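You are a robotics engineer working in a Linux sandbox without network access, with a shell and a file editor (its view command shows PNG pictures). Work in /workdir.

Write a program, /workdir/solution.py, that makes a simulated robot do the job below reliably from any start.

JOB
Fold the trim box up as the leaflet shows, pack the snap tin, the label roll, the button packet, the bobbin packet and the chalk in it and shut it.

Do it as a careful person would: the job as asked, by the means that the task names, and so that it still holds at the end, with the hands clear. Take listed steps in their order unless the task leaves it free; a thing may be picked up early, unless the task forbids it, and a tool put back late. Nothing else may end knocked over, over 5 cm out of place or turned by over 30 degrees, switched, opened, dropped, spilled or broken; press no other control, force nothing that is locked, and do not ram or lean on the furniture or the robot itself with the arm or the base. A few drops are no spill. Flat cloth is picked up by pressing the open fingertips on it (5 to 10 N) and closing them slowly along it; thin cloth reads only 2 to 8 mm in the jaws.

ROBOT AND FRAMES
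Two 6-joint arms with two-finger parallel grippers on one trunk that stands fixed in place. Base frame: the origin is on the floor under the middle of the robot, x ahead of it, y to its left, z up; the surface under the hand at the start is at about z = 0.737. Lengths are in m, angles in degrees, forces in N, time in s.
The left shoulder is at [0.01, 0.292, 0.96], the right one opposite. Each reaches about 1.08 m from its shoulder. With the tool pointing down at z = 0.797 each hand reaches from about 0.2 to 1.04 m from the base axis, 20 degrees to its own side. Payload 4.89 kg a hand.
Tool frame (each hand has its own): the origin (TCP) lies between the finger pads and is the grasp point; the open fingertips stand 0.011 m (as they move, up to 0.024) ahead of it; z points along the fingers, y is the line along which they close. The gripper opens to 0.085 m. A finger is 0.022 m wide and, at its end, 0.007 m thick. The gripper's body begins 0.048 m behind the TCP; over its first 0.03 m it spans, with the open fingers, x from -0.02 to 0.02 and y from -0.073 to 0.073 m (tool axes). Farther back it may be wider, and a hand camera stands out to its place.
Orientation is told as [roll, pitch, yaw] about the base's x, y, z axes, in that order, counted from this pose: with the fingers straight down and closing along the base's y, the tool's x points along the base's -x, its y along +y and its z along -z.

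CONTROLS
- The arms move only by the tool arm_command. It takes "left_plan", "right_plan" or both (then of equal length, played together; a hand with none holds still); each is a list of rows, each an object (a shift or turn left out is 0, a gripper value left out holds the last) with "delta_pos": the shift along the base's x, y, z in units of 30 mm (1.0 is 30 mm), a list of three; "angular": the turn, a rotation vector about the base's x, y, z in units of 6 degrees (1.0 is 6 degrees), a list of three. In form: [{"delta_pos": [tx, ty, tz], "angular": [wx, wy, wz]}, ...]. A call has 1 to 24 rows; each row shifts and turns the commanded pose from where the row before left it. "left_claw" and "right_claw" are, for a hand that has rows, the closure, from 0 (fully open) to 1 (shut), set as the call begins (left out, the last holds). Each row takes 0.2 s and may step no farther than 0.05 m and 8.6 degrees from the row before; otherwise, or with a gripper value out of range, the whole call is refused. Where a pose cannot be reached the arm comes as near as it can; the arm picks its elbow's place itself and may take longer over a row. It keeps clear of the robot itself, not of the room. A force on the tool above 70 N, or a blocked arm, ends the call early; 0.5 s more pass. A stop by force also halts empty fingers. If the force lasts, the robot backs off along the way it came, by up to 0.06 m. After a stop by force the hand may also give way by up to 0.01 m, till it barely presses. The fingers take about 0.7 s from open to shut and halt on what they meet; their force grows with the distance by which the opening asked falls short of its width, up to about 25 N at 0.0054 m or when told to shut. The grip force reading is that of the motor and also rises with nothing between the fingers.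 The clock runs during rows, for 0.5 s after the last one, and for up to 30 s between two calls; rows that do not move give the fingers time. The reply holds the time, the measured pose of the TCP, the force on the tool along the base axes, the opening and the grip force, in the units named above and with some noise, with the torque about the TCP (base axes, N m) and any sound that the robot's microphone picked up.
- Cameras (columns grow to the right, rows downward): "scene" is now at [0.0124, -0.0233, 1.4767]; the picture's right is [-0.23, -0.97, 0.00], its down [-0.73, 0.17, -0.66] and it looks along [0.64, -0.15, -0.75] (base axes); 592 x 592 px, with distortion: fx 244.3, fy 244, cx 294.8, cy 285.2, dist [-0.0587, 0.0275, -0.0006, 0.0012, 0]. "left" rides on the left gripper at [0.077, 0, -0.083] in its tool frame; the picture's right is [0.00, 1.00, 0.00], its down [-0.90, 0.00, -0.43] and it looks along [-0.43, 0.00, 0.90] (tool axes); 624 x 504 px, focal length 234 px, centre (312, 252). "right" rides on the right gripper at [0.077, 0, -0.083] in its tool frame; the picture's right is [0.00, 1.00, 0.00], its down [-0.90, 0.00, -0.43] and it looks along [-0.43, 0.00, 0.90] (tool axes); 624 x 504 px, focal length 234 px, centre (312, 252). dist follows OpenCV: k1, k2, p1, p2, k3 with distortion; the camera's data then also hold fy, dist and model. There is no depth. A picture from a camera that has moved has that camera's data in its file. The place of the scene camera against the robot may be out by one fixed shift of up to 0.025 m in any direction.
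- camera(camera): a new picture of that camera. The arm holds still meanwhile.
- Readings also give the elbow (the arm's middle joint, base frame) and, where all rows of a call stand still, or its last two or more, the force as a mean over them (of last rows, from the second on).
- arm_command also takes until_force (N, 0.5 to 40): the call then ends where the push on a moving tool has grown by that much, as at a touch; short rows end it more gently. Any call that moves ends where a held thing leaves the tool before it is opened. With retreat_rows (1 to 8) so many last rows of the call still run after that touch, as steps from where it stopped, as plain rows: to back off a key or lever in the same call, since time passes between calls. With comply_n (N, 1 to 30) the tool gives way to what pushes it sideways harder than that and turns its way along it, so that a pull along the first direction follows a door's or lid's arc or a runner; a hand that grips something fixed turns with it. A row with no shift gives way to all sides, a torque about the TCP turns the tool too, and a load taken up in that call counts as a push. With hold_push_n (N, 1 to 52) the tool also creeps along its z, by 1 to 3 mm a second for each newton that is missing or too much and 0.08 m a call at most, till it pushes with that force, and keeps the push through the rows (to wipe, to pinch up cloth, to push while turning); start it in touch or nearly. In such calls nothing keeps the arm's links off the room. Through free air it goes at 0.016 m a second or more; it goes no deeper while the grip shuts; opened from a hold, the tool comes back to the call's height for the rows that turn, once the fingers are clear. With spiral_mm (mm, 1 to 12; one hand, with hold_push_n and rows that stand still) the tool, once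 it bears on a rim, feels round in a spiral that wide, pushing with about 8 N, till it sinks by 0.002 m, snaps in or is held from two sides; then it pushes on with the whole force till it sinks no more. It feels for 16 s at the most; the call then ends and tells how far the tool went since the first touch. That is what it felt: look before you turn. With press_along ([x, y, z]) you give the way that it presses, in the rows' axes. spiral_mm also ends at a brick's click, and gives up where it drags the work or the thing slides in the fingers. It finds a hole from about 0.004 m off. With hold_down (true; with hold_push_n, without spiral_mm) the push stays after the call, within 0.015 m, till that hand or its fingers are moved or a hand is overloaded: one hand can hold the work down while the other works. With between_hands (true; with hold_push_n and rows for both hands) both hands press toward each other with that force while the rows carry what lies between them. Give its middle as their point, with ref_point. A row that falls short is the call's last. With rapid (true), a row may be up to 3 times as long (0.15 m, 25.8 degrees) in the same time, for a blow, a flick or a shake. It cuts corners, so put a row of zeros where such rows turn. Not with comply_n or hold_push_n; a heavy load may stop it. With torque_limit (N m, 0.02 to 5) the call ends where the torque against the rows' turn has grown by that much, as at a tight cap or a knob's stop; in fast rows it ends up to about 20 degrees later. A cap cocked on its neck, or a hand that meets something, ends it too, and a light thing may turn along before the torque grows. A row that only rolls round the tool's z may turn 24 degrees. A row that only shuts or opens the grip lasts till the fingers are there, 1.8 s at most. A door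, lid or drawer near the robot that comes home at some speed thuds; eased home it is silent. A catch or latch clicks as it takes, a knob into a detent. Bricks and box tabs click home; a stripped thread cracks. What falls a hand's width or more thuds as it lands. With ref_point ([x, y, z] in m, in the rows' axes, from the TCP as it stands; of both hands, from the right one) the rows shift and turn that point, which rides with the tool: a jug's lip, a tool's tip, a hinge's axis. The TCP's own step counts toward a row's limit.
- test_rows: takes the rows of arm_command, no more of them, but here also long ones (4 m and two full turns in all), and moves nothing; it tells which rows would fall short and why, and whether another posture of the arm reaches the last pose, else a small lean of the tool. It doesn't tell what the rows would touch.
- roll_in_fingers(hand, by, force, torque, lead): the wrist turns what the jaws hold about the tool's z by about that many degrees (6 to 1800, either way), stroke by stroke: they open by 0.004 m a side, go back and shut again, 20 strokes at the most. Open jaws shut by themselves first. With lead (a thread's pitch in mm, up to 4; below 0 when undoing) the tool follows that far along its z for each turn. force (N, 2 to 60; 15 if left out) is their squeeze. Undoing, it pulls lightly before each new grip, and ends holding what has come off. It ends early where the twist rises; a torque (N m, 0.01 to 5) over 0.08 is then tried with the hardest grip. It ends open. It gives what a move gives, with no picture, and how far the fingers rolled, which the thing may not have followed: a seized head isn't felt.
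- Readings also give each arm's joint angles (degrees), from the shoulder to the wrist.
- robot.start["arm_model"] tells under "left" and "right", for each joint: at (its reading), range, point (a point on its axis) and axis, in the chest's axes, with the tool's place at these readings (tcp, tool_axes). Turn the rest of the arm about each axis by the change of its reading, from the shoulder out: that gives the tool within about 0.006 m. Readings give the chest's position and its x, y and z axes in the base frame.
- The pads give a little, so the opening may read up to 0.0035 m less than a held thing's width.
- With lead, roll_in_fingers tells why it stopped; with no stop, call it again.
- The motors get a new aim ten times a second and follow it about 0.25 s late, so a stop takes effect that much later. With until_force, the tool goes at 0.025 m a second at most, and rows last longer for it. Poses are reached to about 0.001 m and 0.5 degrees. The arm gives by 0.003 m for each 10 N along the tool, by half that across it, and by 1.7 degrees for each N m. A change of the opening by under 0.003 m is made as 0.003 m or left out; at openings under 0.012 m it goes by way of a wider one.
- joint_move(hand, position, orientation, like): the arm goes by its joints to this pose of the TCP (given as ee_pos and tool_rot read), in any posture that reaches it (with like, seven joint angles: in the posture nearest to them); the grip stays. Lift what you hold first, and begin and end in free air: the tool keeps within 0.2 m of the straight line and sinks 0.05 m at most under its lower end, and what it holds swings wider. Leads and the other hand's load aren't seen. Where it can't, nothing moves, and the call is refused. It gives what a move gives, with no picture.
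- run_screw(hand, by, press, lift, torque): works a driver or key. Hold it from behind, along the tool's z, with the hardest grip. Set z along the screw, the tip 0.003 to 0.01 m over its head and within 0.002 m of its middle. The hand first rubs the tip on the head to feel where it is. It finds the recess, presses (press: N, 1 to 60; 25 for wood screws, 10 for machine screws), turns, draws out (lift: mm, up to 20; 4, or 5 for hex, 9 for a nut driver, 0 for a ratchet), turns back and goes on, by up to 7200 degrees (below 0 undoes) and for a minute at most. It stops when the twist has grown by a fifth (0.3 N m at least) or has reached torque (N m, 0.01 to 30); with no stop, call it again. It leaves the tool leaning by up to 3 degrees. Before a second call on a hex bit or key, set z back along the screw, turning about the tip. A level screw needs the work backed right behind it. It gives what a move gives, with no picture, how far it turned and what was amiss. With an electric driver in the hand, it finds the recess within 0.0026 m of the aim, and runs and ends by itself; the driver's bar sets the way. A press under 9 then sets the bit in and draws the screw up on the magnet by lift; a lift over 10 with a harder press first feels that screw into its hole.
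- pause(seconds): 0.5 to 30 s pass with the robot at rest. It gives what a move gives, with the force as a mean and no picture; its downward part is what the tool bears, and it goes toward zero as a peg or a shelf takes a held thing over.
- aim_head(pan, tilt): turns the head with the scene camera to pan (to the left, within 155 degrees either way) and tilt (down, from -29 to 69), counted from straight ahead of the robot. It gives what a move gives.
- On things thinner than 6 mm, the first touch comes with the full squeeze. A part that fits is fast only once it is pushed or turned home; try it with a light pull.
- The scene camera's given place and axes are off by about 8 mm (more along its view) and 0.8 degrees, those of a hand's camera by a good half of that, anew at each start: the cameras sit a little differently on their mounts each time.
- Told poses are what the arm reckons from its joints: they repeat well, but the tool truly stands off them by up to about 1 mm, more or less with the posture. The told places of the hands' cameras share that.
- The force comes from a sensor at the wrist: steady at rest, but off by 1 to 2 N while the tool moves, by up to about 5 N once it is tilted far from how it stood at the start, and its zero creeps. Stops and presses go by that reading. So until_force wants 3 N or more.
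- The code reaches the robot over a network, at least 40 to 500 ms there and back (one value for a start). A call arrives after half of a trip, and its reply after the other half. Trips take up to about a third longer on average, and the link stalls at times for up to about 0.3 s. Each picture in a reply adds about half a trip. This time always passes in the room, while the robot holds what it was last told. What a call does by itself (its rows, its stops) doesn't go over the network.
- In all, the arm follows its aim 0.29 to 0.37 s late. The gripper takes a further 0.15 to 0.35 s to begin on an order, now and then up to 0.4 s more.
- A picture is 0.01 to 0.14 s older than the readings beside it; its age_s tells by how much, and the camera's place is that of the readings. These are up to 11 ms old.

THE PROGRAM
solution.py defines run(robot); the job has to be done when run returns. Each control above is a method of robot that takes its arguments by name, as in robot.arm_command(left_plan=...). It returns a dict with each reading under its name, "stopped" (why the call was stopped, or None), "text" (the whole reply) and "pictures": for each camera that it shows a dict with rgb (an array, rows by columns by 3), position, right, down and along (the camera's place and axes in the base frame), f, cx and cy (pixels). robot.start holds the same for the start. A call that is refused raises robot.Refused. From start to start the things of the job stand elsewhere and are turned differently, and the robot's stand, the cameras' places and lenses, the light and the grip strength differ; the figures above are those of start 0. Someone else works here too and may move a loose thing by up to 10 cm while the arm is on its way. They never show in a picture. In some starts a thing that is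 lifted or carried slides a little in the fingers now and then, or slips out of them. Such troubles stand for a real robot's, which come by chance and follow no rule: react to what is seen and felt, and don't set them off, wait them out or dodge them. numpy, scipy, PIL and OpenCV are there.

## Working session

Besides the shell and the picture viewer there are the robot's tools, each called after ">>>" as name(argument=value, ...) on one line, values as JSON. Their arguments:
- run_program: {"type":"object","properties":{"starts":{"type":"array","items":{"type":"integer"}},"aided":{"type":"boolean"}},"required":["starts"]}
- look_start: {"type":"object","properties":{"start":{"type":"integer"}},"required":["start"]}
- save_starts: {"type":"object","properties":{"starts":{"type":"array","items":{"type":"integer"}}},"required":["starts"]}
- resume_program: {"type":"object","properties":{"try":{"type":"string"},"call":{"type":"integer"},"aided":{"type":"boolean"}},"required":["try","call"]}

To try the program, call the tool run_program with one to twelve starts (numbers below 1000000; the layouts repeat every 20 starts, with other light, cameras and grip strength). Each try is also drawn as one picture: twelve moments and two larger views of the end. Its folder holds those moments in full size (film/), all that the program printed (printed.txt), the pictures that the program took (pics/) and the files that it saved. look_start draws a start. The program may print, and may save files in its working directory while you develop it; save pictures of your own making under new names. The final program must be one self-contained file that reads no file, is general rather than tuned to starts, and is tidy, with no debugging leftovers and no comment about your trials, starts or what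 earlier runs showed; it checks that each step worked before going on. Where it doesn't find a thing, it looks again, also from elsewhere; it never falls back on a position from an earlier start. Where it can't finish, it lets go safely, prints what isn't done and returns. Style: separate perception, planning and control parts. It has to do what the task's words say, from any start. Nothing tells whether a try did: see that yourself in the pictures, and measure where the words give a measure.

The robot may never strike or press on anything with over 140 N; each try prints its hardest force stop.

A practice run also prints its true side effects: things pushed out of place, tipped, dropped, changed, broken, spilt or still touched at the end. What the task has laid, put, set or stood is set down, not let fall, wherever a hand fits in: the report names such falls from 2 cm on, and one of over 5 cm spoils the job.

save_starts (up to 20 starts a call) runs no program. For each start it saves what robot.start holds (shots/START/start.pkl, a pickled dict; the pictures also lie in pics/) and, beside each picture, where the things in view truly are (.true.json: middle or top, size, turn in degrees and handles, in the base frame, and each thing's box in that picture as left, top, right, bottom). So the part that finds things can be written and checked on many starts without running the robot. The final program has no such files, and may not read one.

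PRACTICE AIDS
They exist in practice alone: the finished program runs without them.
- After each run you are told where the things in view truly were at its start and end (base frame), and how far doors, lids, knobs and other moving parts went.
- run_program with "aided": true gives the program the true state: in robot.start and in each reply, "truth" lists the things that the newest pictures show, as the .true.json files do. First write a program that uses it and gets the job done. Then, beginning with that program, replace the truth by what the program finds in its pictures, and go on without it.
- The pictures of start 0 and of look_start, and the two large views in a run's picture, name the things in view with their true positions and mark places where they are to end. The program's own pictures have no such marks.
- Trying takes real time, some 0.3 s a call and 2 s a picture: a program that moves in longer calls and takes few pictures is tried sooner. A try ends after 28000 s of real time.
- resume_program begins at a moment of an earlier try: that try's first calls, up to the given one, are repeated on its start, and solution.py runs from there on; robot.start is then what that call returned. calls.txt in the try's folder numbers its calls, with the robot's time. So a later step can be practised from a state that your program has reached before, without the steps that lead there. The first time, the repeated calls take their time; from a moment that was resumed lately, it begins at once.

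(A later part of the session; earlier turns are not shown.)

```bash
mkdir -p /workdir/dev && cd /workdir && cat > dev/geo.py <<'EOF'
import numpy as np, cv2, pickle, json
def Kof(p):
    return np.array([[p['f'],0,p['cx']],[0,p.get('fy',p['f']),p['cy']],[0,0,1.]])
def rays(p,uv):
    uv=np.asarray(uv,float).reshape(-1,1,2)
    n=cv2.undistortPoints(uv,Kof(p),np.asarray(p.get('dist',np.zeros(5)),float)).reshape(-1,2)
    return n[:,:1]*np.asarray(p['right'])+n[:,1:]*np.asarray(p['down'])+np.asarray(p['along'])
def hit(p,uv,z):
    r=rays(p,uv); o=np.asarray(p['position'])
    return o+r*((z-o[2])/r[:,2:3])
def proj(p,P):
    P=np.asarray(P,float).reshape(-1,3)-np.asarray(p['position'])
    c=np.stack([P@np.asarray(p['right']),P@np.asarray(p['down']),P@np.asarray(p['along'])],1)
    uv,_=cv2.projectPoints(c,np.zeros(3),np.zeros(3),Kof(p),np.asarray(p.get('dist',np.zeros(5)),float))
    return uv.reshape(-1,2)
def start(s): return pickle.load(open(f'/workdir/shots/{s}/start.pkl','rb'))
def truth(s):
    T={}
    for c in ['scene','left','right']:
        for t in json.load(open(f'/workdir/shots/{s}/pics/000_{c}.true.json'))['things']: T[t['name']]=t
    return T
EOF
cd dev && python3 -c "
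from geo import *
np.set_printoptions(precision=4,suppress=True)
p=start(19)['pictures']['scene']
print(hit(p,[[140+238/2,160+247/2],[140+458/2,160+251/2]],0.76))
print(rays(p,[[140+238/2,160+90/2],[140+464/2,160+90/2]]),p['position'])
# part geometry in the box frame
from collections import defaultdict
A=defaultdict(list)
for s in range(20):
    T=truth(s); b=T['trim box']; y=np.radians(b['yaw']); c=np.array(b['centre'])
    R=np.array([[np.cos(y),-np.sin(y),0],[np.sin(y),np.cos(y),0],[0,0,1]])
    for n,t in T.items():
        if 'moves' in t:
            A[n,'pivot'].append(R.T@(t['pivot']-c));A[n,'centre'].append(R.T@(t['centre']-c));A[n,'axis'].append(R.T@t['axis'])
            A[n,'so'].append(t['shut_open']+[t['now']])
            if 'handles' in t: A[n,'h'].append(R.T@(t['handles'][0]-c))
for k in sorted(A): print(k,len(A[k]),np.mean(A[k],0),np.std(A[k],0))
"
```

```text
[[ 0.8463  0.0684  0.76  ]
 [ 0.8008 -0.361   0.76  ]]
[[ 0.9433  0.0562 -0.4564]
 [ 0.9117 -0.3522 -0.456 ]] [ 0.0234 -0.0086  1.4893]
('trim box back wall', 'axis') 11 [0.9997 0.0008 0.    ] [0.0024 0.0044 0.    ]
('trim box back wall', 'centre') 11 [-0.0002  0.1107  0.    ] [0.0008 0.0004 0.    ]
('trim box back wall', 'pivot') 11 [-0.0003  0.0866  0.    ] [0.0006 0.0004 0.    ]
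('trim box back wall', 'so') 11 [90.  0.  0.] [0. 0. 0.]
('trim box front wall', 'axis') 13 [-1.0008  0.0004  0.    ] [0.0025 0.003  0.    ]
('trim box front wall', 'centre') 13 [-0.0001 -0.1108  0.    ] [0.0006 0.0004 0.    ]
('trim box front wall', 'pivot') 13 [-0.0001 -0.0867  0.    ] [0.0002 0.0003 0.    ]
('trim box front wall', 'so') 13 [90.  0.  0.] [0. 0. 0.]
('trim box inner wall', 'axis') 17 [-1.0006  0.0001  0.    ] [0.0022 0.0037 0.    ]
('trim box inner wall', 'centre') 17 [-0.0002 -0.1652  0.    ] [0.0007 0.0003 0.    ]
('trim box inner wall', 'h') 17 [-0.0001 -0.1807  0.    ] [0.0009 0.0003 0.    ]
('trim box inner wall', 'pivot') 17 [-0.0001 -0.1415  0.    ] [0.0006 0.0004 0.    ]
('trim box inner wall', 'so') 17 [90.  0.  0.] [0. 0. 0.]
('trim box left back ear', 'axis') 15 [0.9996 0.0002 0.    ] [0.0023 0.0041 0.    ]
('trim box left back ear', 'centre') 15 [-0.1156  0.1101  0.    ] [0.0006 0.0005 0.    ]
('trim box left back ear', 'h') 15 [-0.106   0.1307  0.    ] [0.0007 0.0005 0.    ]
('trim box left back ear', 'pivot') 15 [-0.1163  0.0831  0.    ] [0.0005 0.0005 0.    ]
('trim box left back ear', 'so') 15 [90.  0.  0.] [0. 0. 0.]
('trim box left front ear', 'axis') 15 [-1.0004  0.0005  0.    ] [0.0021 0.0037 0.    ]
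('trim box left front ear', 'centre') 15 [-0.1156 -0.1125  0.    ] [0.0006 0.0007 0.    ]
('trim box left front ear', 'h') 15 [-0.1058 -0.1352  0.    ] [0.0008 0.0005 0.    ]
('trim box left front ear', 'pivot') 15 [-0.1164 -0.083   0.    ] [0.0004 0.0005 0.    ]
('trim box left front ear', 'so') 15 [90.  0.  0.] [0. 0. 0.]
('trim box left lid wing', 'axis') 17 [-0.0006  1.0001  0.    ] [0.004  0.0026 0.    ]
('trim box left lid wing', 'centre') 17 [-0.1058  0.2192  0.    ] [0.0011 0.0005 0.    ]
('trim box left lid wing', 'h') 17 [-0.1193  0.2302  0.    ] [0.0011 0.0005 0.    ]
('trim box left lid wing', 'pivot') 17 [-0.0874  0.2162  0.    ] [0.001  0.0005 0.    ]
('trim box left lid wing', 'so') 17 [90.  0.  0.] [0. 0. 0.]
('trim box left side', 'axis') 9 [-0.0017  0.9994  0.    ] [0.003  0.0022 0.    ]
('trim box left side', 'centre') 9 [-0.1156 -0.0003  0.    ] [0.0003 0.0004 0.    ]
('trim box left side', 'pivot') 9 [-0.0917 -0.0004  0.    ] [0.0004 0.0005 0.    ]
('trim box left side', 'so') 9 [90.  0.  0.] [0. 0. 0.]
('trim box lid', 'axis') 19 [1.0003 0.0003 0.    ] [0.0025 0.004  0.    ]
('trim box lid', 'centre') 19 [-0.0002  0.2162  0.    ] [0.0012 0.0004 0.    ]
('trim box lid', 'pivot') 19 [-0.0002  0.1346  0.    ] [0.0008 0.0004 0.    ]
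('trim box lid', 'so') 19 [90.  0.  0.] [0. 0. 0.]
('trim box lid flap', 'axis') 18 [1.0001 0.0004 0.    ] [0.0025 0.0041 0.    ]
('trim box lid flap', 'centre') 18 [-0.0002  0.3173  0.    ] [0.0017 0.0003 0.    ]
('trim box lid flap', 'h') 18 [-0.0002  0.3295  0.    ] [0.0016 0.0003 0.    ]
('trim box lid flap', 'pivot') 18 [-0.0003  0.2976  0.    ] [0.0015 0.0004 0.    ]
('trim box lid flap', 'so') 18 [90.  0.  0.] [0. 0. 0.]
('trim box right back ear', 'axis') 6 [ 0.9993 -0.0006  0.    ] [0.0022 0.005  0.    ]
('trim box right back ear', 'centre') 6 [0.1154 0.1104 0.    ] [0.0009 0.0007 0.    ]
('trim box right back ear', 'h') 6 [0.1111 0.1306 0.    ] [0.0009 0.0006 0.    ]
('trim box right back ear', 'pivot') 6 [0.116  0.0834 0.    ] [0.0007 0.0008 0.    ]
('trim box right back ear', 'so') 6 [90.  0.  0.] [0. 0. 0.]
('trim box right front ear', 'axis') 9 [-1.0006  0.0001  0.    ] [0.002  0.0028 0.    ]
('trim box right front ear', 'centre') 9 [ 0.1154 -0.1125  0.    ] [0.0005 0.0005 0.    ]
('trim box right front ear', 'h') 9 [ 0.111  -0.1354  0.    ] [0.0004 0.0006 0.    ]
('trim box right front ear', 'pivot') 9 [ 0.1163 -0.0834  0.    ] [0.0005 0.0005 0.    ]
('trim box right front ear', 'so') 9 [90.  0.  0.] [0. 0. 0.]
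('trim box right lid wing', 'axis') 12 [ 0.0013 -1.0003  0.    ] [0.0042 0.0023 0.    ]
('trim box right lid wing', 'centre') 12 [0.1052 0.2197 0.    ] [0.0013 0.0006 0.    ]
('trim box right lid wing', 'h') 12 [0.1184 0.2307 0.    ] [0.0013 0.0008 0.    ]
('trim box right lid wing', 'pivot') 12 [0.0864 0.2167 0.    ] [0.0011 0.0005 0.    ]
('trim box right lid wing', 'so') 12 [90.  0.  0.] [0. 0. 0.]
('trim box right side', 'axis') 5 [ 0.002  -0.9996  0.    ] [0.0037 0.0032 0.    ]
('trim box right side', 'centre') 5 [0.1157 0.0004 0.    ] [0.0003 0.0004 0.    ]
('trim box right side', 'pivot') 5 [0.0915 0.0005 0.    ] [0.0004 0.0005 0.    ]
('trim box right side', 'so') 5 [90.  0.  0.] [0. 0. 0.]
('trim box wall top', 'axis') 14 [-1.0008  0.0001  0.    ] [0.0024 0.0032 0.    ]
('trim box wall top', 'centre') 14 [ 0.0001 -0.1382  0.    ] [0.0007 0.0004 0.    ]
('trim box wall top', 'pivot') 14 [-0.     -0.1345  0.    ] [0.0007 0.0004 0.    ]
('trim box wall top', 'so') 14 [90.  0.  0.] [0. 0. 0.]
```

>>> look_start(start=19)

```text
time_s: 0.0
left_ee_pos: [0.547, 0.1224, 1.0019]
left_tool_rot: [0.0, 0.0, 0.0]
left_wrist_force: [0.0, 0.0, 0.0]
left_wrist_torque: [0.0, 0.0, 0.0]
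left_gripper_width: 0.0851
left_gripper_force: 0.1
left_joint angles: [17.9, 11.7, 0.0, 98.1, 109.7, 90.0, 17.9]
left_elbow: [0.1401, 0.3871, 1.376]
right_ee_pos: [0.5196, -0.324, 1.0585]
right_tool_rot: [0.0, 0.0, 0.0]
right_wrist_force: [0.0, 0.0, 0.0]
right_wrist_torque: [0.0, 0.0, 0.0]
right_gripper_width: 0.0851
right_gripper_force: 0.0
right_joint angles: [-4.8, -4.5, 0.0, 106.7, 102.3, 90.0, -4.8]
right_elbow: [0.028, -0.4099, 1.384]
chest position: [0.0001, 0.0001, 0.9599]
chest axes: [[1.0, 0.0, 0.0], [0.0, 1.0, 0.0], [0.0, 0.0, 1.0]]
head pan, tilt: [-4.5, 42.2]
pictures: runs/002_start19/pics/000_scene.png, runs/002_start19/pics/000_right.png, runs/002_start19/pics/000_left.png
```

```bash
cd /workdir && cat > dev/lib0.py <<'EOF'
import numpy as np, pickle, json
from scipy.spatial.transform import Rotation as Rot, Slerp
np.set_printoptions(precision=4,suppress=True,linewidth=200)
R0=np.diag([-1.,1,-1])
def rpy2R(r): return Rot.from_euler('xyz',r,degrees=True).as_matrix()@R0
def R2rpy(R): return Rot.from_matrix(R@R0).as_euler('xyz',degrees=True)
class Bot:
    def __init__(s,robot):
        s.r=robot; s.last=robot.start
        s.cmd={h:s.pose(h) for h in ('left','right')}
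    def pose(s,h): return np.array(s.last[h+'_ee_pos']),rpy2R(s.last[h+'_tool_rot'])
    def move(s,h,p,R=None,claw=None,step=0.04,ang=8,**kw):
        p0,Ra=s.pose(h); R=Ra if R is None else R
        d=np.array(p)-p0; w=Rot.from_matrix(R@Ra.T).as_rotvec(degrees=True)
        n=int(max(1,np.ceil(np.linalg.norm(d)/step),np.ceil(np.linalg.norm(w)/ang)))
        row={'delta_pos':list(d/n/0.03),'angular':list(w/n/6)}
        while n>0:
            k=min(n,24); n-=k
            a={h+'_plan':[row]*k}
            if claw is not None: a[h+'_claw']=claw
            s.last=s.r.arm_command(**a,**kw)
            if s.last['stopped']: print('STOP',s.last['stopped']); break
        return s.last
EOF
cat dev/lib0.py > solution.py; cat >> solution.py <<'EOF'
def run(robot):
    b=Bot(robot)
    print([a for a in dir(robot) if not a.startswith('_')])
    r=b.move('left',[0.5,0.35,1.05])
    print(r.keys(), r['pictures'].keys()); print(r['text'])
    for z,x in ((0.99,0.79),(0.92,0.775),(0.86,0.755)):
        for y in (-0.29,-0.19,-0.09,0.01):
            b.move('right',[x+0.105*(y+0.3),y,z],rpy2R([0,-40,-6]))
            r=robot.camera(camera='right')
    print(r.keys()); print(r['text'])
    b.move('right',[0.62,-0.13,0.95],rpy2R([0,0,0]))
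    b.move('right',[0.66,-0.05,0.93],rpy2R([0,25,0]))
    r=robot.camera(camera='right')
    for x in (0.60,0.72):
      for y in (-0.25,-0.03,0.13):
        b.move('right',[x,y,0.80],rpy2R([0,25,0]))
        r=robot.camera(camera='right')
    print(r.get('truth'))
    b.move('right',[0.62,-0.3,0.95],rpy2R([0,0,0]))
EOF
```

```text
(no output)
```

>>> run_program(starts=[19], aided=true)

```text
start 19: the program ran to its end; ended at 52 s after 41 calls; force stops 0; side effects: none; picture: runs/003_start19/film.png
truly, at the start (base frame, m): trim box middle [0.625, -0.13, 0.751], turned -2.0 degrees; snap tin middle [0.608, -0.37, 0.759], turned 141.0 degrees; trim box inside top [0.625, -0.128, 0.753], turned -2.0 degrees; label roll middle [0.634, 0.273, 0.76], turned 129.0 degrees; button packet middle [0.475, -0.363, 0.76], turned -119.0 degrees; bobbin packet middle [0.776, -0.394, 0.76], turned 1.0 degrees; chalk middle [0.928, 0.217, 0.758], turned -156.0 degrees; trim box left lid wing middle [0.527, 0.093, 0.751], turned to 0.0 degrees (shut 90.0, open 0.0); trim box lid middle [0.632, 0.086, 0.751], turned to 0.0 degrees (shut 90.0, open 0.0); trim box lid flap middle [0.635, 0.187, 0.751], turned to 0.0 degrees (shut 90.0, open 0.0); trim box left back ear middle [0.513, -0.016, 0.751], turned to 0.0 degrees (shut 90.0, open 0.0); trim box back wall middle [0.629, -0.019, 0.751], turned to -0.0 degrees (shut 90.0, open 0.0); trim box right lid wing middle [0.738, 0.086, 0.751], turned to 0.0 degrees (shut 90.0, open 0.0); trim box left front ear middle [0.506, -0.239, 0.751], turned to -0.0 degrees (shut 90.0, open 0.0); trim box inner wall middle [0.62, -0.295, 0.751], turned to 0.0 degrees (shut 90.0, open 0.0); trim box wall top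 middle [0.621, -0.268, 0.751], turned to -0.0 degrees (shut 90.0, open 0.0)
truly, at the end (base frame, m): trim box middle [0.625, -0.13, 0.751], turned -2.0 degrees; snap tin middle [0.608, -0.37, 0.759], turned 141.0 degrees; trim box inside top [0.625, -0.128, 0.753], turned -2.0 degrees; label roll middle [0.634, 0.273, 0.76], turned 129.0 degrees; button packet middle [0.475, -0.363, 0.76], turned -119.0 degrees; bobbin packet middle [0.776, -0.394, 0.76], turned 1.0 degrees; chalk middle [0.928, 0.217, 0.758], turned -156.0 degrees; trim box inner wall middle [0.62, -0.295, 0.751], turned to 0.0 degrees (shut 90.0, open 0.0); trim box wall top middle [0.621, -0.268, 0.751], turned to -0.0 degrees (shut 90.0, open 0.0); trim box front wall middle [0.622, -0.241, 0.751], turned to -0.0 degrees (shut 90.0, open 0.0); trim box right front ear middle [0.737, -0.246, 0.751], turned to -0.0 degrees (shut 90.0, open 0.0); trim box left front ear middle [0.506, -0.239, 0.751], turned to -0.0 degrees (shut 90.0, open 0.0); trim box right side middle [0.741, -0.134, 0.751], turned to 0.0 degrees (shut 90.0, open 0.0); trim box left side middle [0.51, -0.126, 0.751], turned to 0.0 degrees (shut 90.0, open 0.0); leaflet middle [0.907, -0.156, 0.882], turned -96.0 degrees; trim box back wall middle [0.629, -0.019, 0.751], turned to -0.0 degrees (shut 90.0, open 0.0)
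truly, parts that move: trim box left lid wing turns from 90 (shut) to 0 (open) degrees: 0 at the start, 0 to 0 on the way, 0 at the end; trim box lid turns from 90 (shut) to 0 (open) degrees: 0 at the start, 0 to 0 on the way, 0 at the end; trim box lid flap turns from 90 (shut) to 0 (open) degrees: 0 at the start, 0 to 0 on the way, 0 at the end; trim box left back ear turns from 90 (shut) to 0 (open) degrees: 0 at the start, 0 to 0 on the way, 0 at the end; trim box back wall turns from 90 (shut) to 0 (open) degrees: -0 at the start, -0 to -0 on the way, -0 at the end; trim box right lid wing turns from 90 (shut) to 0 (open) degrees: 0 at the start, 0 to 0 on the way, 0 at the end; trim box left front ear turns from 90 (shut) to 0 (open) degrees: -0 at the start, -0 to -0 on the way, -0 at the end; trim box inner wall turns from 90 (shut) to 0 (open) degrees: 0 at the start, 0 to 0 on the way, 0 at the end
op_z': [0.75, 0.769]}, {'name': 'trim box inside', 'top': [0.625, -0.128, 0.753], 'size': [0.156, 0.136], 'yaw': -2.0}, {'name': 'label roll', 'centre': [0.634, 0.273, 0.76], 'size': [0.05, 0.05, 0.02], 'yaw': 129.0, 'tilt': 0, 'foot_top_z': [0.75, 0.77]}, {'name': 'button packet', 'centre': [0.475, -0.363, 0.76], 'size': [0.06, 0.042, 0.02], 'yaw': -119.0, 'tilt': 0, 'foot_top_z': [0.75, 0.77]}, {'name': 'bobbin packet', 'centre': [0.776, -0.394, 0.76], 'size': [0.07, 0.03, 0.021], 'yaw': 1.0, 'tilt': 0, 'foot_top_z': [0.75, 0.771]}, {'name': 'chalk', 'centre': [0.928, 0.217, 0.758], 'size': [0.055, 0.048, 0.017], 'yaw': -156.0, 'tilt': 0, 'foot_top_z': [0.75, 0.767]}, {'name': 'trim box right lid wing', 'centre': [0.738, 0.086, 0.751], 'handles': [[0.751, 0.097, 0.751]], 'moves': 'turns', 'axis': [-0.03, -1.0, 0.0], 'pivot': [0.719, 0.084, 0.751], 'now': 0.0, 'shut_open':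 [90.0, 0.0]}, {'name': 'trim box lid', 'centre': [0.632, 0.086, 0.751], 'moves': 'turns', 'axis': [1.0, -0.03, 0.0], 'pivot': [0.629, 0.005, 0.751], 'now': 0.0, 'shut_open': [90.0, 0.0]}, {'name': 'trim box right back ear', 'centre': [0.744, -0.023, 0.751], 'handles': [[0.74, -0.003, 0.751]], 'moves': 'turns', 'axis': [1.0, -0.03, 0.0], 'pivot': [0.744, -0.05, 0.751], 'now': 0.0, 'shut_open': [90.0, 0.0]}, {'name': 'trim box lid flap', 'centre': [0.635, 0.187, 0.751], 'handles': [[0.636, 0.199, 0.751]], 'moves': 'turns', 'axis': [1.0, -0.03, 0.0], 'pivot': [0.635, 0.168, 0.751], 'now': 0.0, 'shut_open': [90.0, 0.0]}, {'name': 'trim box back wall', 'centre': [0.629, -0.019, 0.751], 'moves': 'turns', 'axis': [1.0, -0.03, 0.0], 'pivot': [0.628, -0.043, 0.751], 'now': -0.0, 'shut_open': [90.0, 0.0]}, {'name': 'trim box left lid wing', 'centre': [0.527, 0.093, 0.751], 'handles': [[0.513, 0.104, 0.751]], 'moves': 'turns', 'axis': [0.03, 1.0, 0.0], 'pivot': [0.545, 0.089, 0.751], 'now': 0.0, 'shut_open': [90.0, 0.0]}, {'name': 'trim box right side', 'centre': [0.741, -0.134, 0.751], 'moves': 'turns', 'axis': [-0.03, -1.0, 0.0], 'pivot': [0.717, -0.133, 0.751], 'now': 0.0, 'shut_open': [90.0, 0.0]}, {'name': 'trim box left back ear', 'centre': [0.513, -0.016, 0.751], 'handles': [[0.524, 0.004, 0.751]], 'moves': 'turns', 'axis': [1.0, -0.03, 0.0], 'pivot': [0.512, -0.043, 0.751], 'now': 0.0, 'shut_open': [90.0, 0.0]}, {'name': 'trim box left side', 'centre': [0.51, -0.126, 0.751], 'moves': 'turns', 'axis': [0.03, 1.0, 0.0], 'pivot': [0.534, -0.127, 0.751], 'now': 0.0, 'shut_open': [90.0, 0.0]}]
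```

```bash
cd /workdir; ls runs/003_start19 runs/003_start19/*/ | head -120 | tr '\n' ' '; head -c 3500 runs/003_start19/printed.txt; head -8 runs/003_start19/calls.txt | cut -c1-300
```

```text
runs/003_start19: calls.txt film film.png pics printed.txt solution.py  runs/003_start19/film/: 00_0s.png 01_6s.png 02_11s.png 03_11s.png 04_17s.png 05_23s.png 06_29s.png 07_34s.png 08_43s.png 09_43s.png 10_52s.png 11_52s.png  runs/003_start19/pics/: 000_left.json 000_left.png 000_right.json 000_right.png 000_scene.json 000_scene.png 003_right.json 003_right.png 006_right.json 006_right.png 008_right.json 008_right.png 010_right.json 010_right.png 013_right.json 013_right.png 015_right.json 015_right.png 017_right.json 017_right.png 020_right.json 020_right.png 022_right.json 022_right.png 025_right.json 025_right.png 027_right.json 027_right.png 029_right.json 029_right.png 033_right.json 033_right.png 036_right.json 036_right.png 038_right.json 038_right.png 040_right.json 040_right.png 043_right.json 043_right.png 045_right.json 045_right.png 047_right.json 047_right.png ['Refused', 'start']
dict_keys(['stopped', 'text', 'time_s', 'left_ee_pos', 'left_tool_rot', 'left_wrist_force', 'left_wrist_torque', 'left_gripper_width', 'left_gripper_force', 'left_joint angles', 'left_elbow', 'right_ee_pos', 'right_tool_rot', 'right_wrist_force', 'right_wrist_torque', 'right_gripper_width', 'right_gripper_force', 'right_joint angles', 'right_elbow', "left joints allow a turn about the tool's z of", 'chest position', 'chest axes', 'head pan, tilt', 'truth', 'pictures']) dict_keys([])
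time_s: 1.9
left_ee_pos: [0.4999, 0.3498, 1.0499]
left_tool_rot: [-0.2, -0.1, 0.0]
left_wrist_force: [0.0, 0.2, -0.2]
left_wrist_torque: [-0.01, 0.0, 0.01]
left_gripper_width: 0.0851
left_gripper_force: 0.1
left_joint angles: [-8.6, -7.7, 0.0, 110.9, 103.2, 89.8, -8.5]
left_elbow: [0.004, 0.4049, 1.3808]
right_ee_pos: [0.5197, -0.3239, 1.0586]
right_tool_rot: [0.0, 0.0, 0.0]
right_wrist_force: [0.1, 0.0, -0.1]
right_wrist_torque: [0.02, 0.01, 0.0]
right_gripper_width: 0.0851
right_gripper_force: 0.1
right_joint angles: [-4.8, -4.5, 0.0, 106.7, 102.3, 90.0, -4.8]
right_elbow: [0.028, -0.4099, 1.384]
left joints allow a turn about the tool's z of: [160.0, -180.0]
chest position: [0.0001, 0.0001, 0.9599]
chest axes: [[1.0, 0.0001, 0.0], [-0.0001, 1.0, 0.0], [0.0, 0.0, 1.0]]
head pan, tilt: [-4.5, 42.2]
dict_keys(['stopped', 'text', 'taken', 'truth', 'pictures'])
taken
[{'name': 'trim box', 'centre': [0.625, -0.13, 0.751], 'size': [0.183, 0.173, 0.003], 'yaw': -2.0, 'tilt': 0, 'foot_top_z': [0.75, 0.753]}, {'name': 'snap tin', 'centre': [0.608, -0.37, 0.759], 'size': [0.052, 0.052, 0.019], 'yaw': 141.0, 'tilt': 0, 'foot_top_z': [0.75, 0.769]}, {'name': 'trim box inside', 'top': [0.625, -0.128, 0.753], 'size': [0.156, 0.136], 'yaw': -2.0}, {'name': 'label roll', 'centre': [0.634, 0.273, 0.76], 'size': [0.05, 0.05, 0.02], 'yaw': 129.0, 'tilt': 0, 'foot_top_z': [0.75, 0.77]}, {'name': 'button packet', 'centre': [0.475, -0.363, 0.76], 'size': [0.06, 0.042, 0.02], 'yaw': -119.0, 'tilt': 0, 'foot_top_z': [0.75, 0.77]}, {'name': 'bobbin packet', 'centre': [0.776, -0.394, 0.76], 'size': [0.07, 0.03, 0.021], 'yaw': 1.0, 'tilt': 0, 'foot_top_z': [0.75, 0.771]}, {'name': 'chalk', 'centre': [0.928, 0.217, 0.758], 'size': [0.055, 0.048, 0.017], 'yaw': -156.0, 'tilt': 0, 'foot_top_z': [0.75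, 0.767]}, {'name': 'trim box right lid wing', 'centre': [0.738, 0.086, 0.751], 'handles': [[0.751, 0.097, 0.751]], 'moves': 'turns', 'axis': [-0.03, -1.0, 0.0], 'pivot': [0.719, 0.084, 0.751], 'now': 0.0, 'shut_open': [90.0, 0.0]}, {'name': 'trim box lid', 'centre': [0.632, 0.086, 0.751], 'moves': 'turns', 'axis': [1.0, -0.03, 0.0], 'pivot': [0.629, 0.005, 0.751], 'now': 0.0, 'shut_open': [90.0, 0.0]}, {'name': 'trim box right back ear', 'centre': [0.744, -0.023, 0.751], 'handles': [[0.74, -0.003, 0.751]], 'moves': 'turns', 'axis': [1.0, -0.03, 0.0], 'pivot': [0.744, -0.05, 0.751], 'now': 0.0, 'shut_open': [90.0, 0.0]}, {'name': 'trim box lid flap', 'centre': [0.635, 0.187, 0.751], 'handles': [[0.636, 0.199, 0.751]], 'moves': 'turns', 'axis': [1.0, -0.03, 0.0], 'pivot': [0.635, 0.168, 0.751], 'now': 0.0, 'shut_open': [90.0, 0.0]}, {'name': 'trim box back wall', 'centre': [0.629, -0.019, 0.751], 'moves': 'turns', 'axis': [1.0, -0.03, 0.0], 'pivot': [0.628, -0.043, 0.751], 'now': -0.0, 'shut_open': [90.0, 0.0]}, {'name': 'trim box left lid wing', 'centre': [0.527, 0.093, 0.751], 'handles': [[0.513, 0.104, 0.751]], 'moves': 'turns', 'axis': [0.03, 1.0, 0.0], 'pivot': [0.51 1.9 s arm_command
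2 4.2 s arm_command
3 4.5 s camera
4 6.0 s arm_command
5 6.1 s camera
6 7.5 s arm_command
7 7.6 s camera
8 8.9 s arm_command
```

View /workdir/runs/003_start19/film.png

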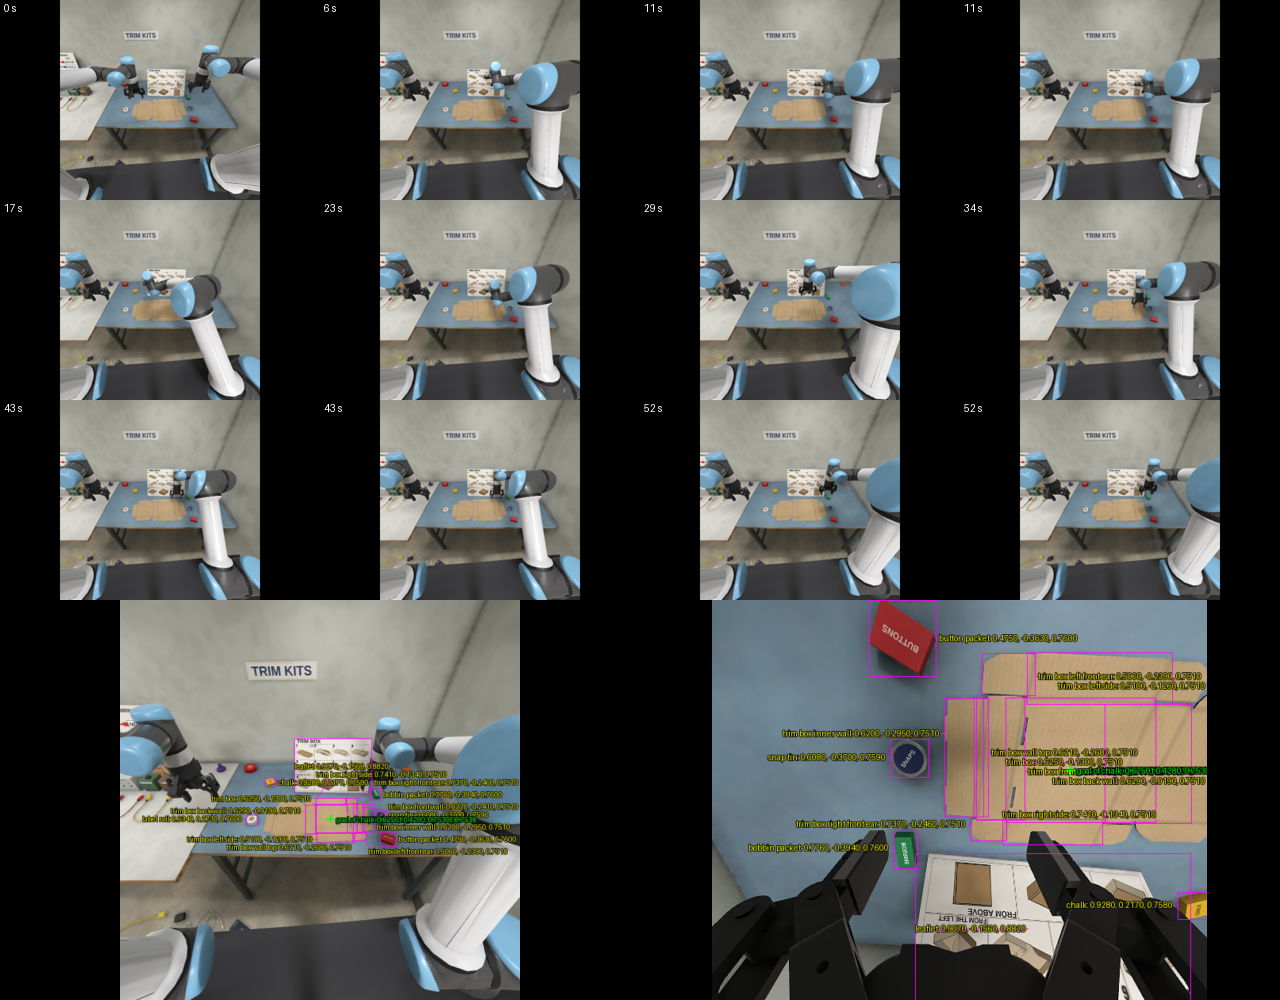

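```bash
cd /workdir && python3 -c "
from PIL import Image
ids=[10,8,6,3,20,17,15,13]
W=Image.new('RGB',(1872,1020))
for i,k in enumerate([8,3,17,13]):
    im=Image.open(f'runs/003_start19/pics/{k:03d}_right.png').crop((0,0,624,340)).rotate(180).resize((936,510),Image.LANCZOS)
    W.paste(im,((i%2)*936,(i//2)*510))
W.save('pics/leaf.png')
"
```

```text
(no output)
```

View /workdir/pics/leaf.png

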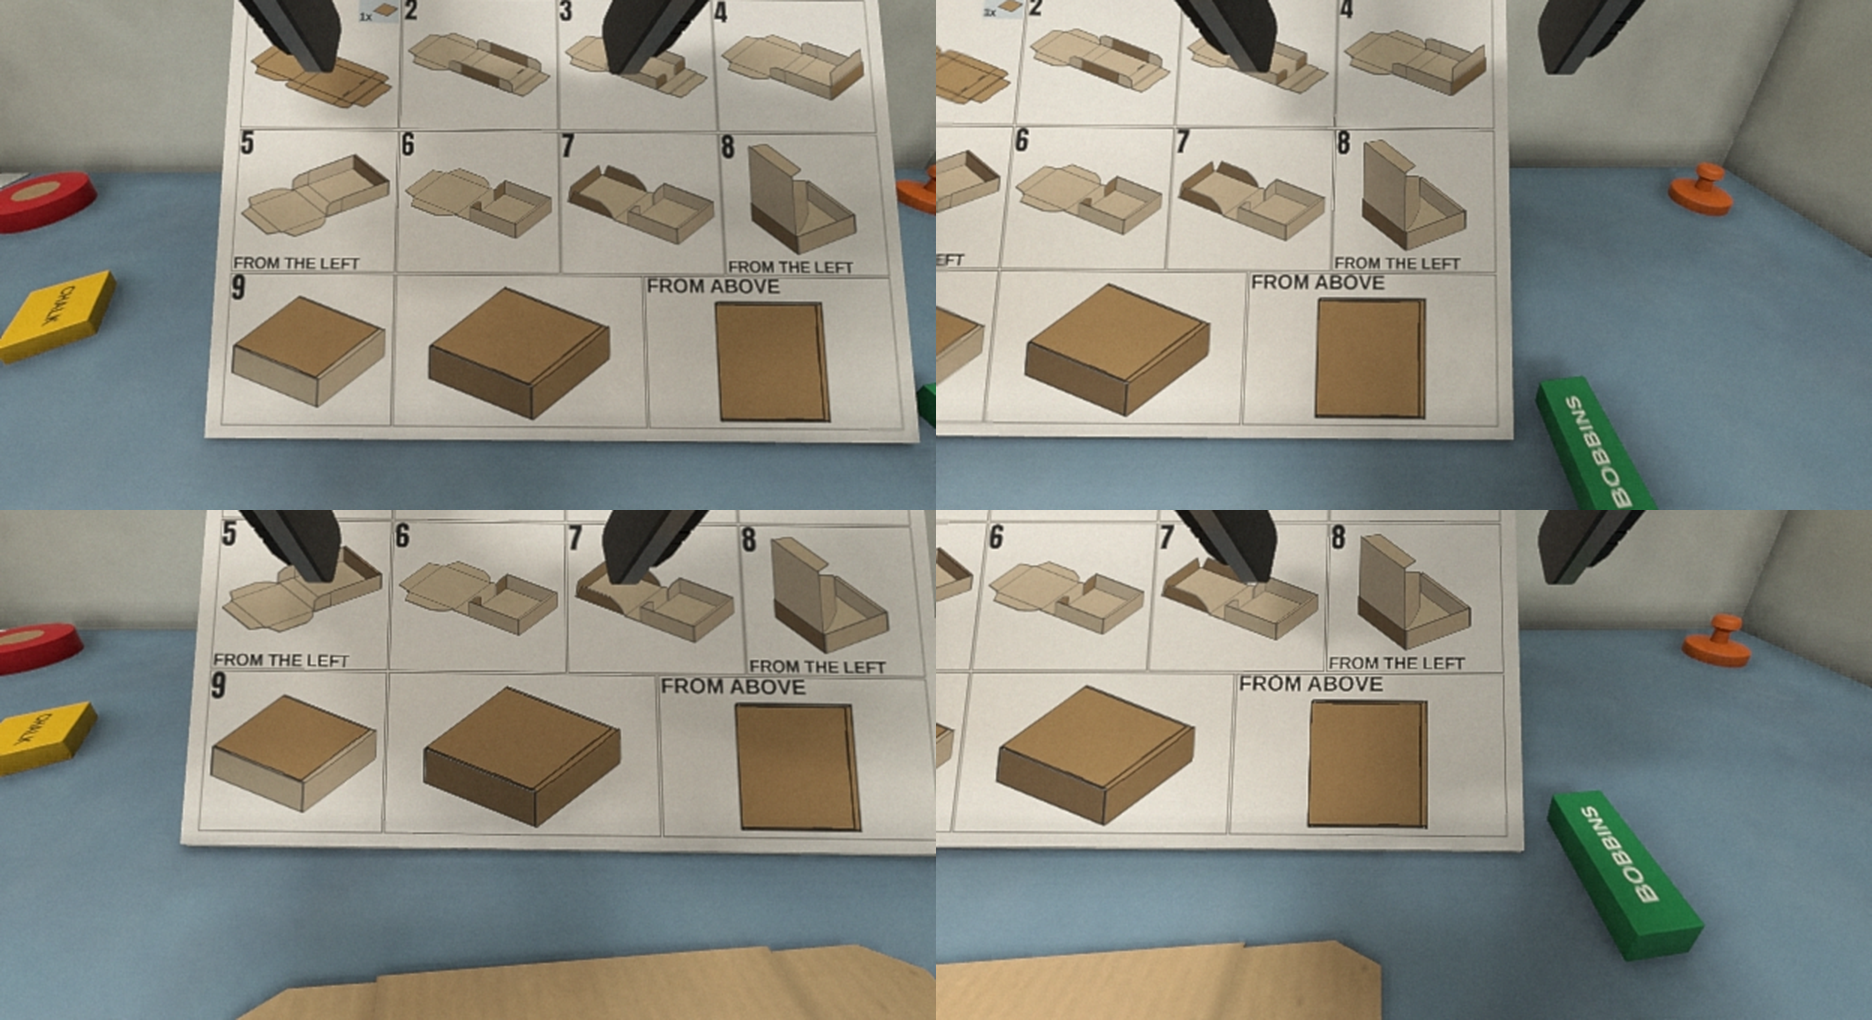

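```bash
cd /workdir && cat >> dev/geo.py <<'EOF'
def load(path):
    p=json.load(open(path.replace('.png','.json'))); p['rgb']=cv2.imread(path)[:,:,::-1].copy()
    for k in ('position','right','down','along'): p[k]=np.array(p[k])
    return p
def rect(p,c,yaw,z,xr=(-.16,.16),yr=(-.22,.36),s=0.0004):
    y=np.radians(yaw)
    Y,X=np.meshgrid(np.arange(yr[0],yr[1],s),np.arange(xr[0],xr[1],s))
    P=np.stack([c[0]+X*np.cos(y)-Y*np.sin(y),c[1]+X*np.sin(y)+Y*np.cos(y),X*0+z],-1)-p['position']
    d=P@p['along']; u=p['cx']+p['f']*(P@p['right'])/d; v=p['cy']+p['f']*(P@p['down'])/d
    u[d<0]=-1
    return cv2.remap(p['rgb'],(u-.5).astype('f4'),(v-.5).astype('f4'),cv2.INTER_CUBIC)
EOF
cd dev && python3 -c "
from geo import *
from PIL import Image
W=Image.new('RGB',(1872,1008))
for i,k in enumerate([36,38,40,43,45,33]):
    W.paste(Image.open(f'../runs/003_start19/pics/{k:03d}_right.png'),((i%3)*624,(i//3)*504))
W.save('../pics/blank.png')
im=rect(load('../runs/003_start19/pics/033_right.png'),[0.625,-0.13],-1.85,0.753,s=0.00033333)
Image.fromarray(im).save('../pics/rect.png')
"
```

```text
(no output)
```

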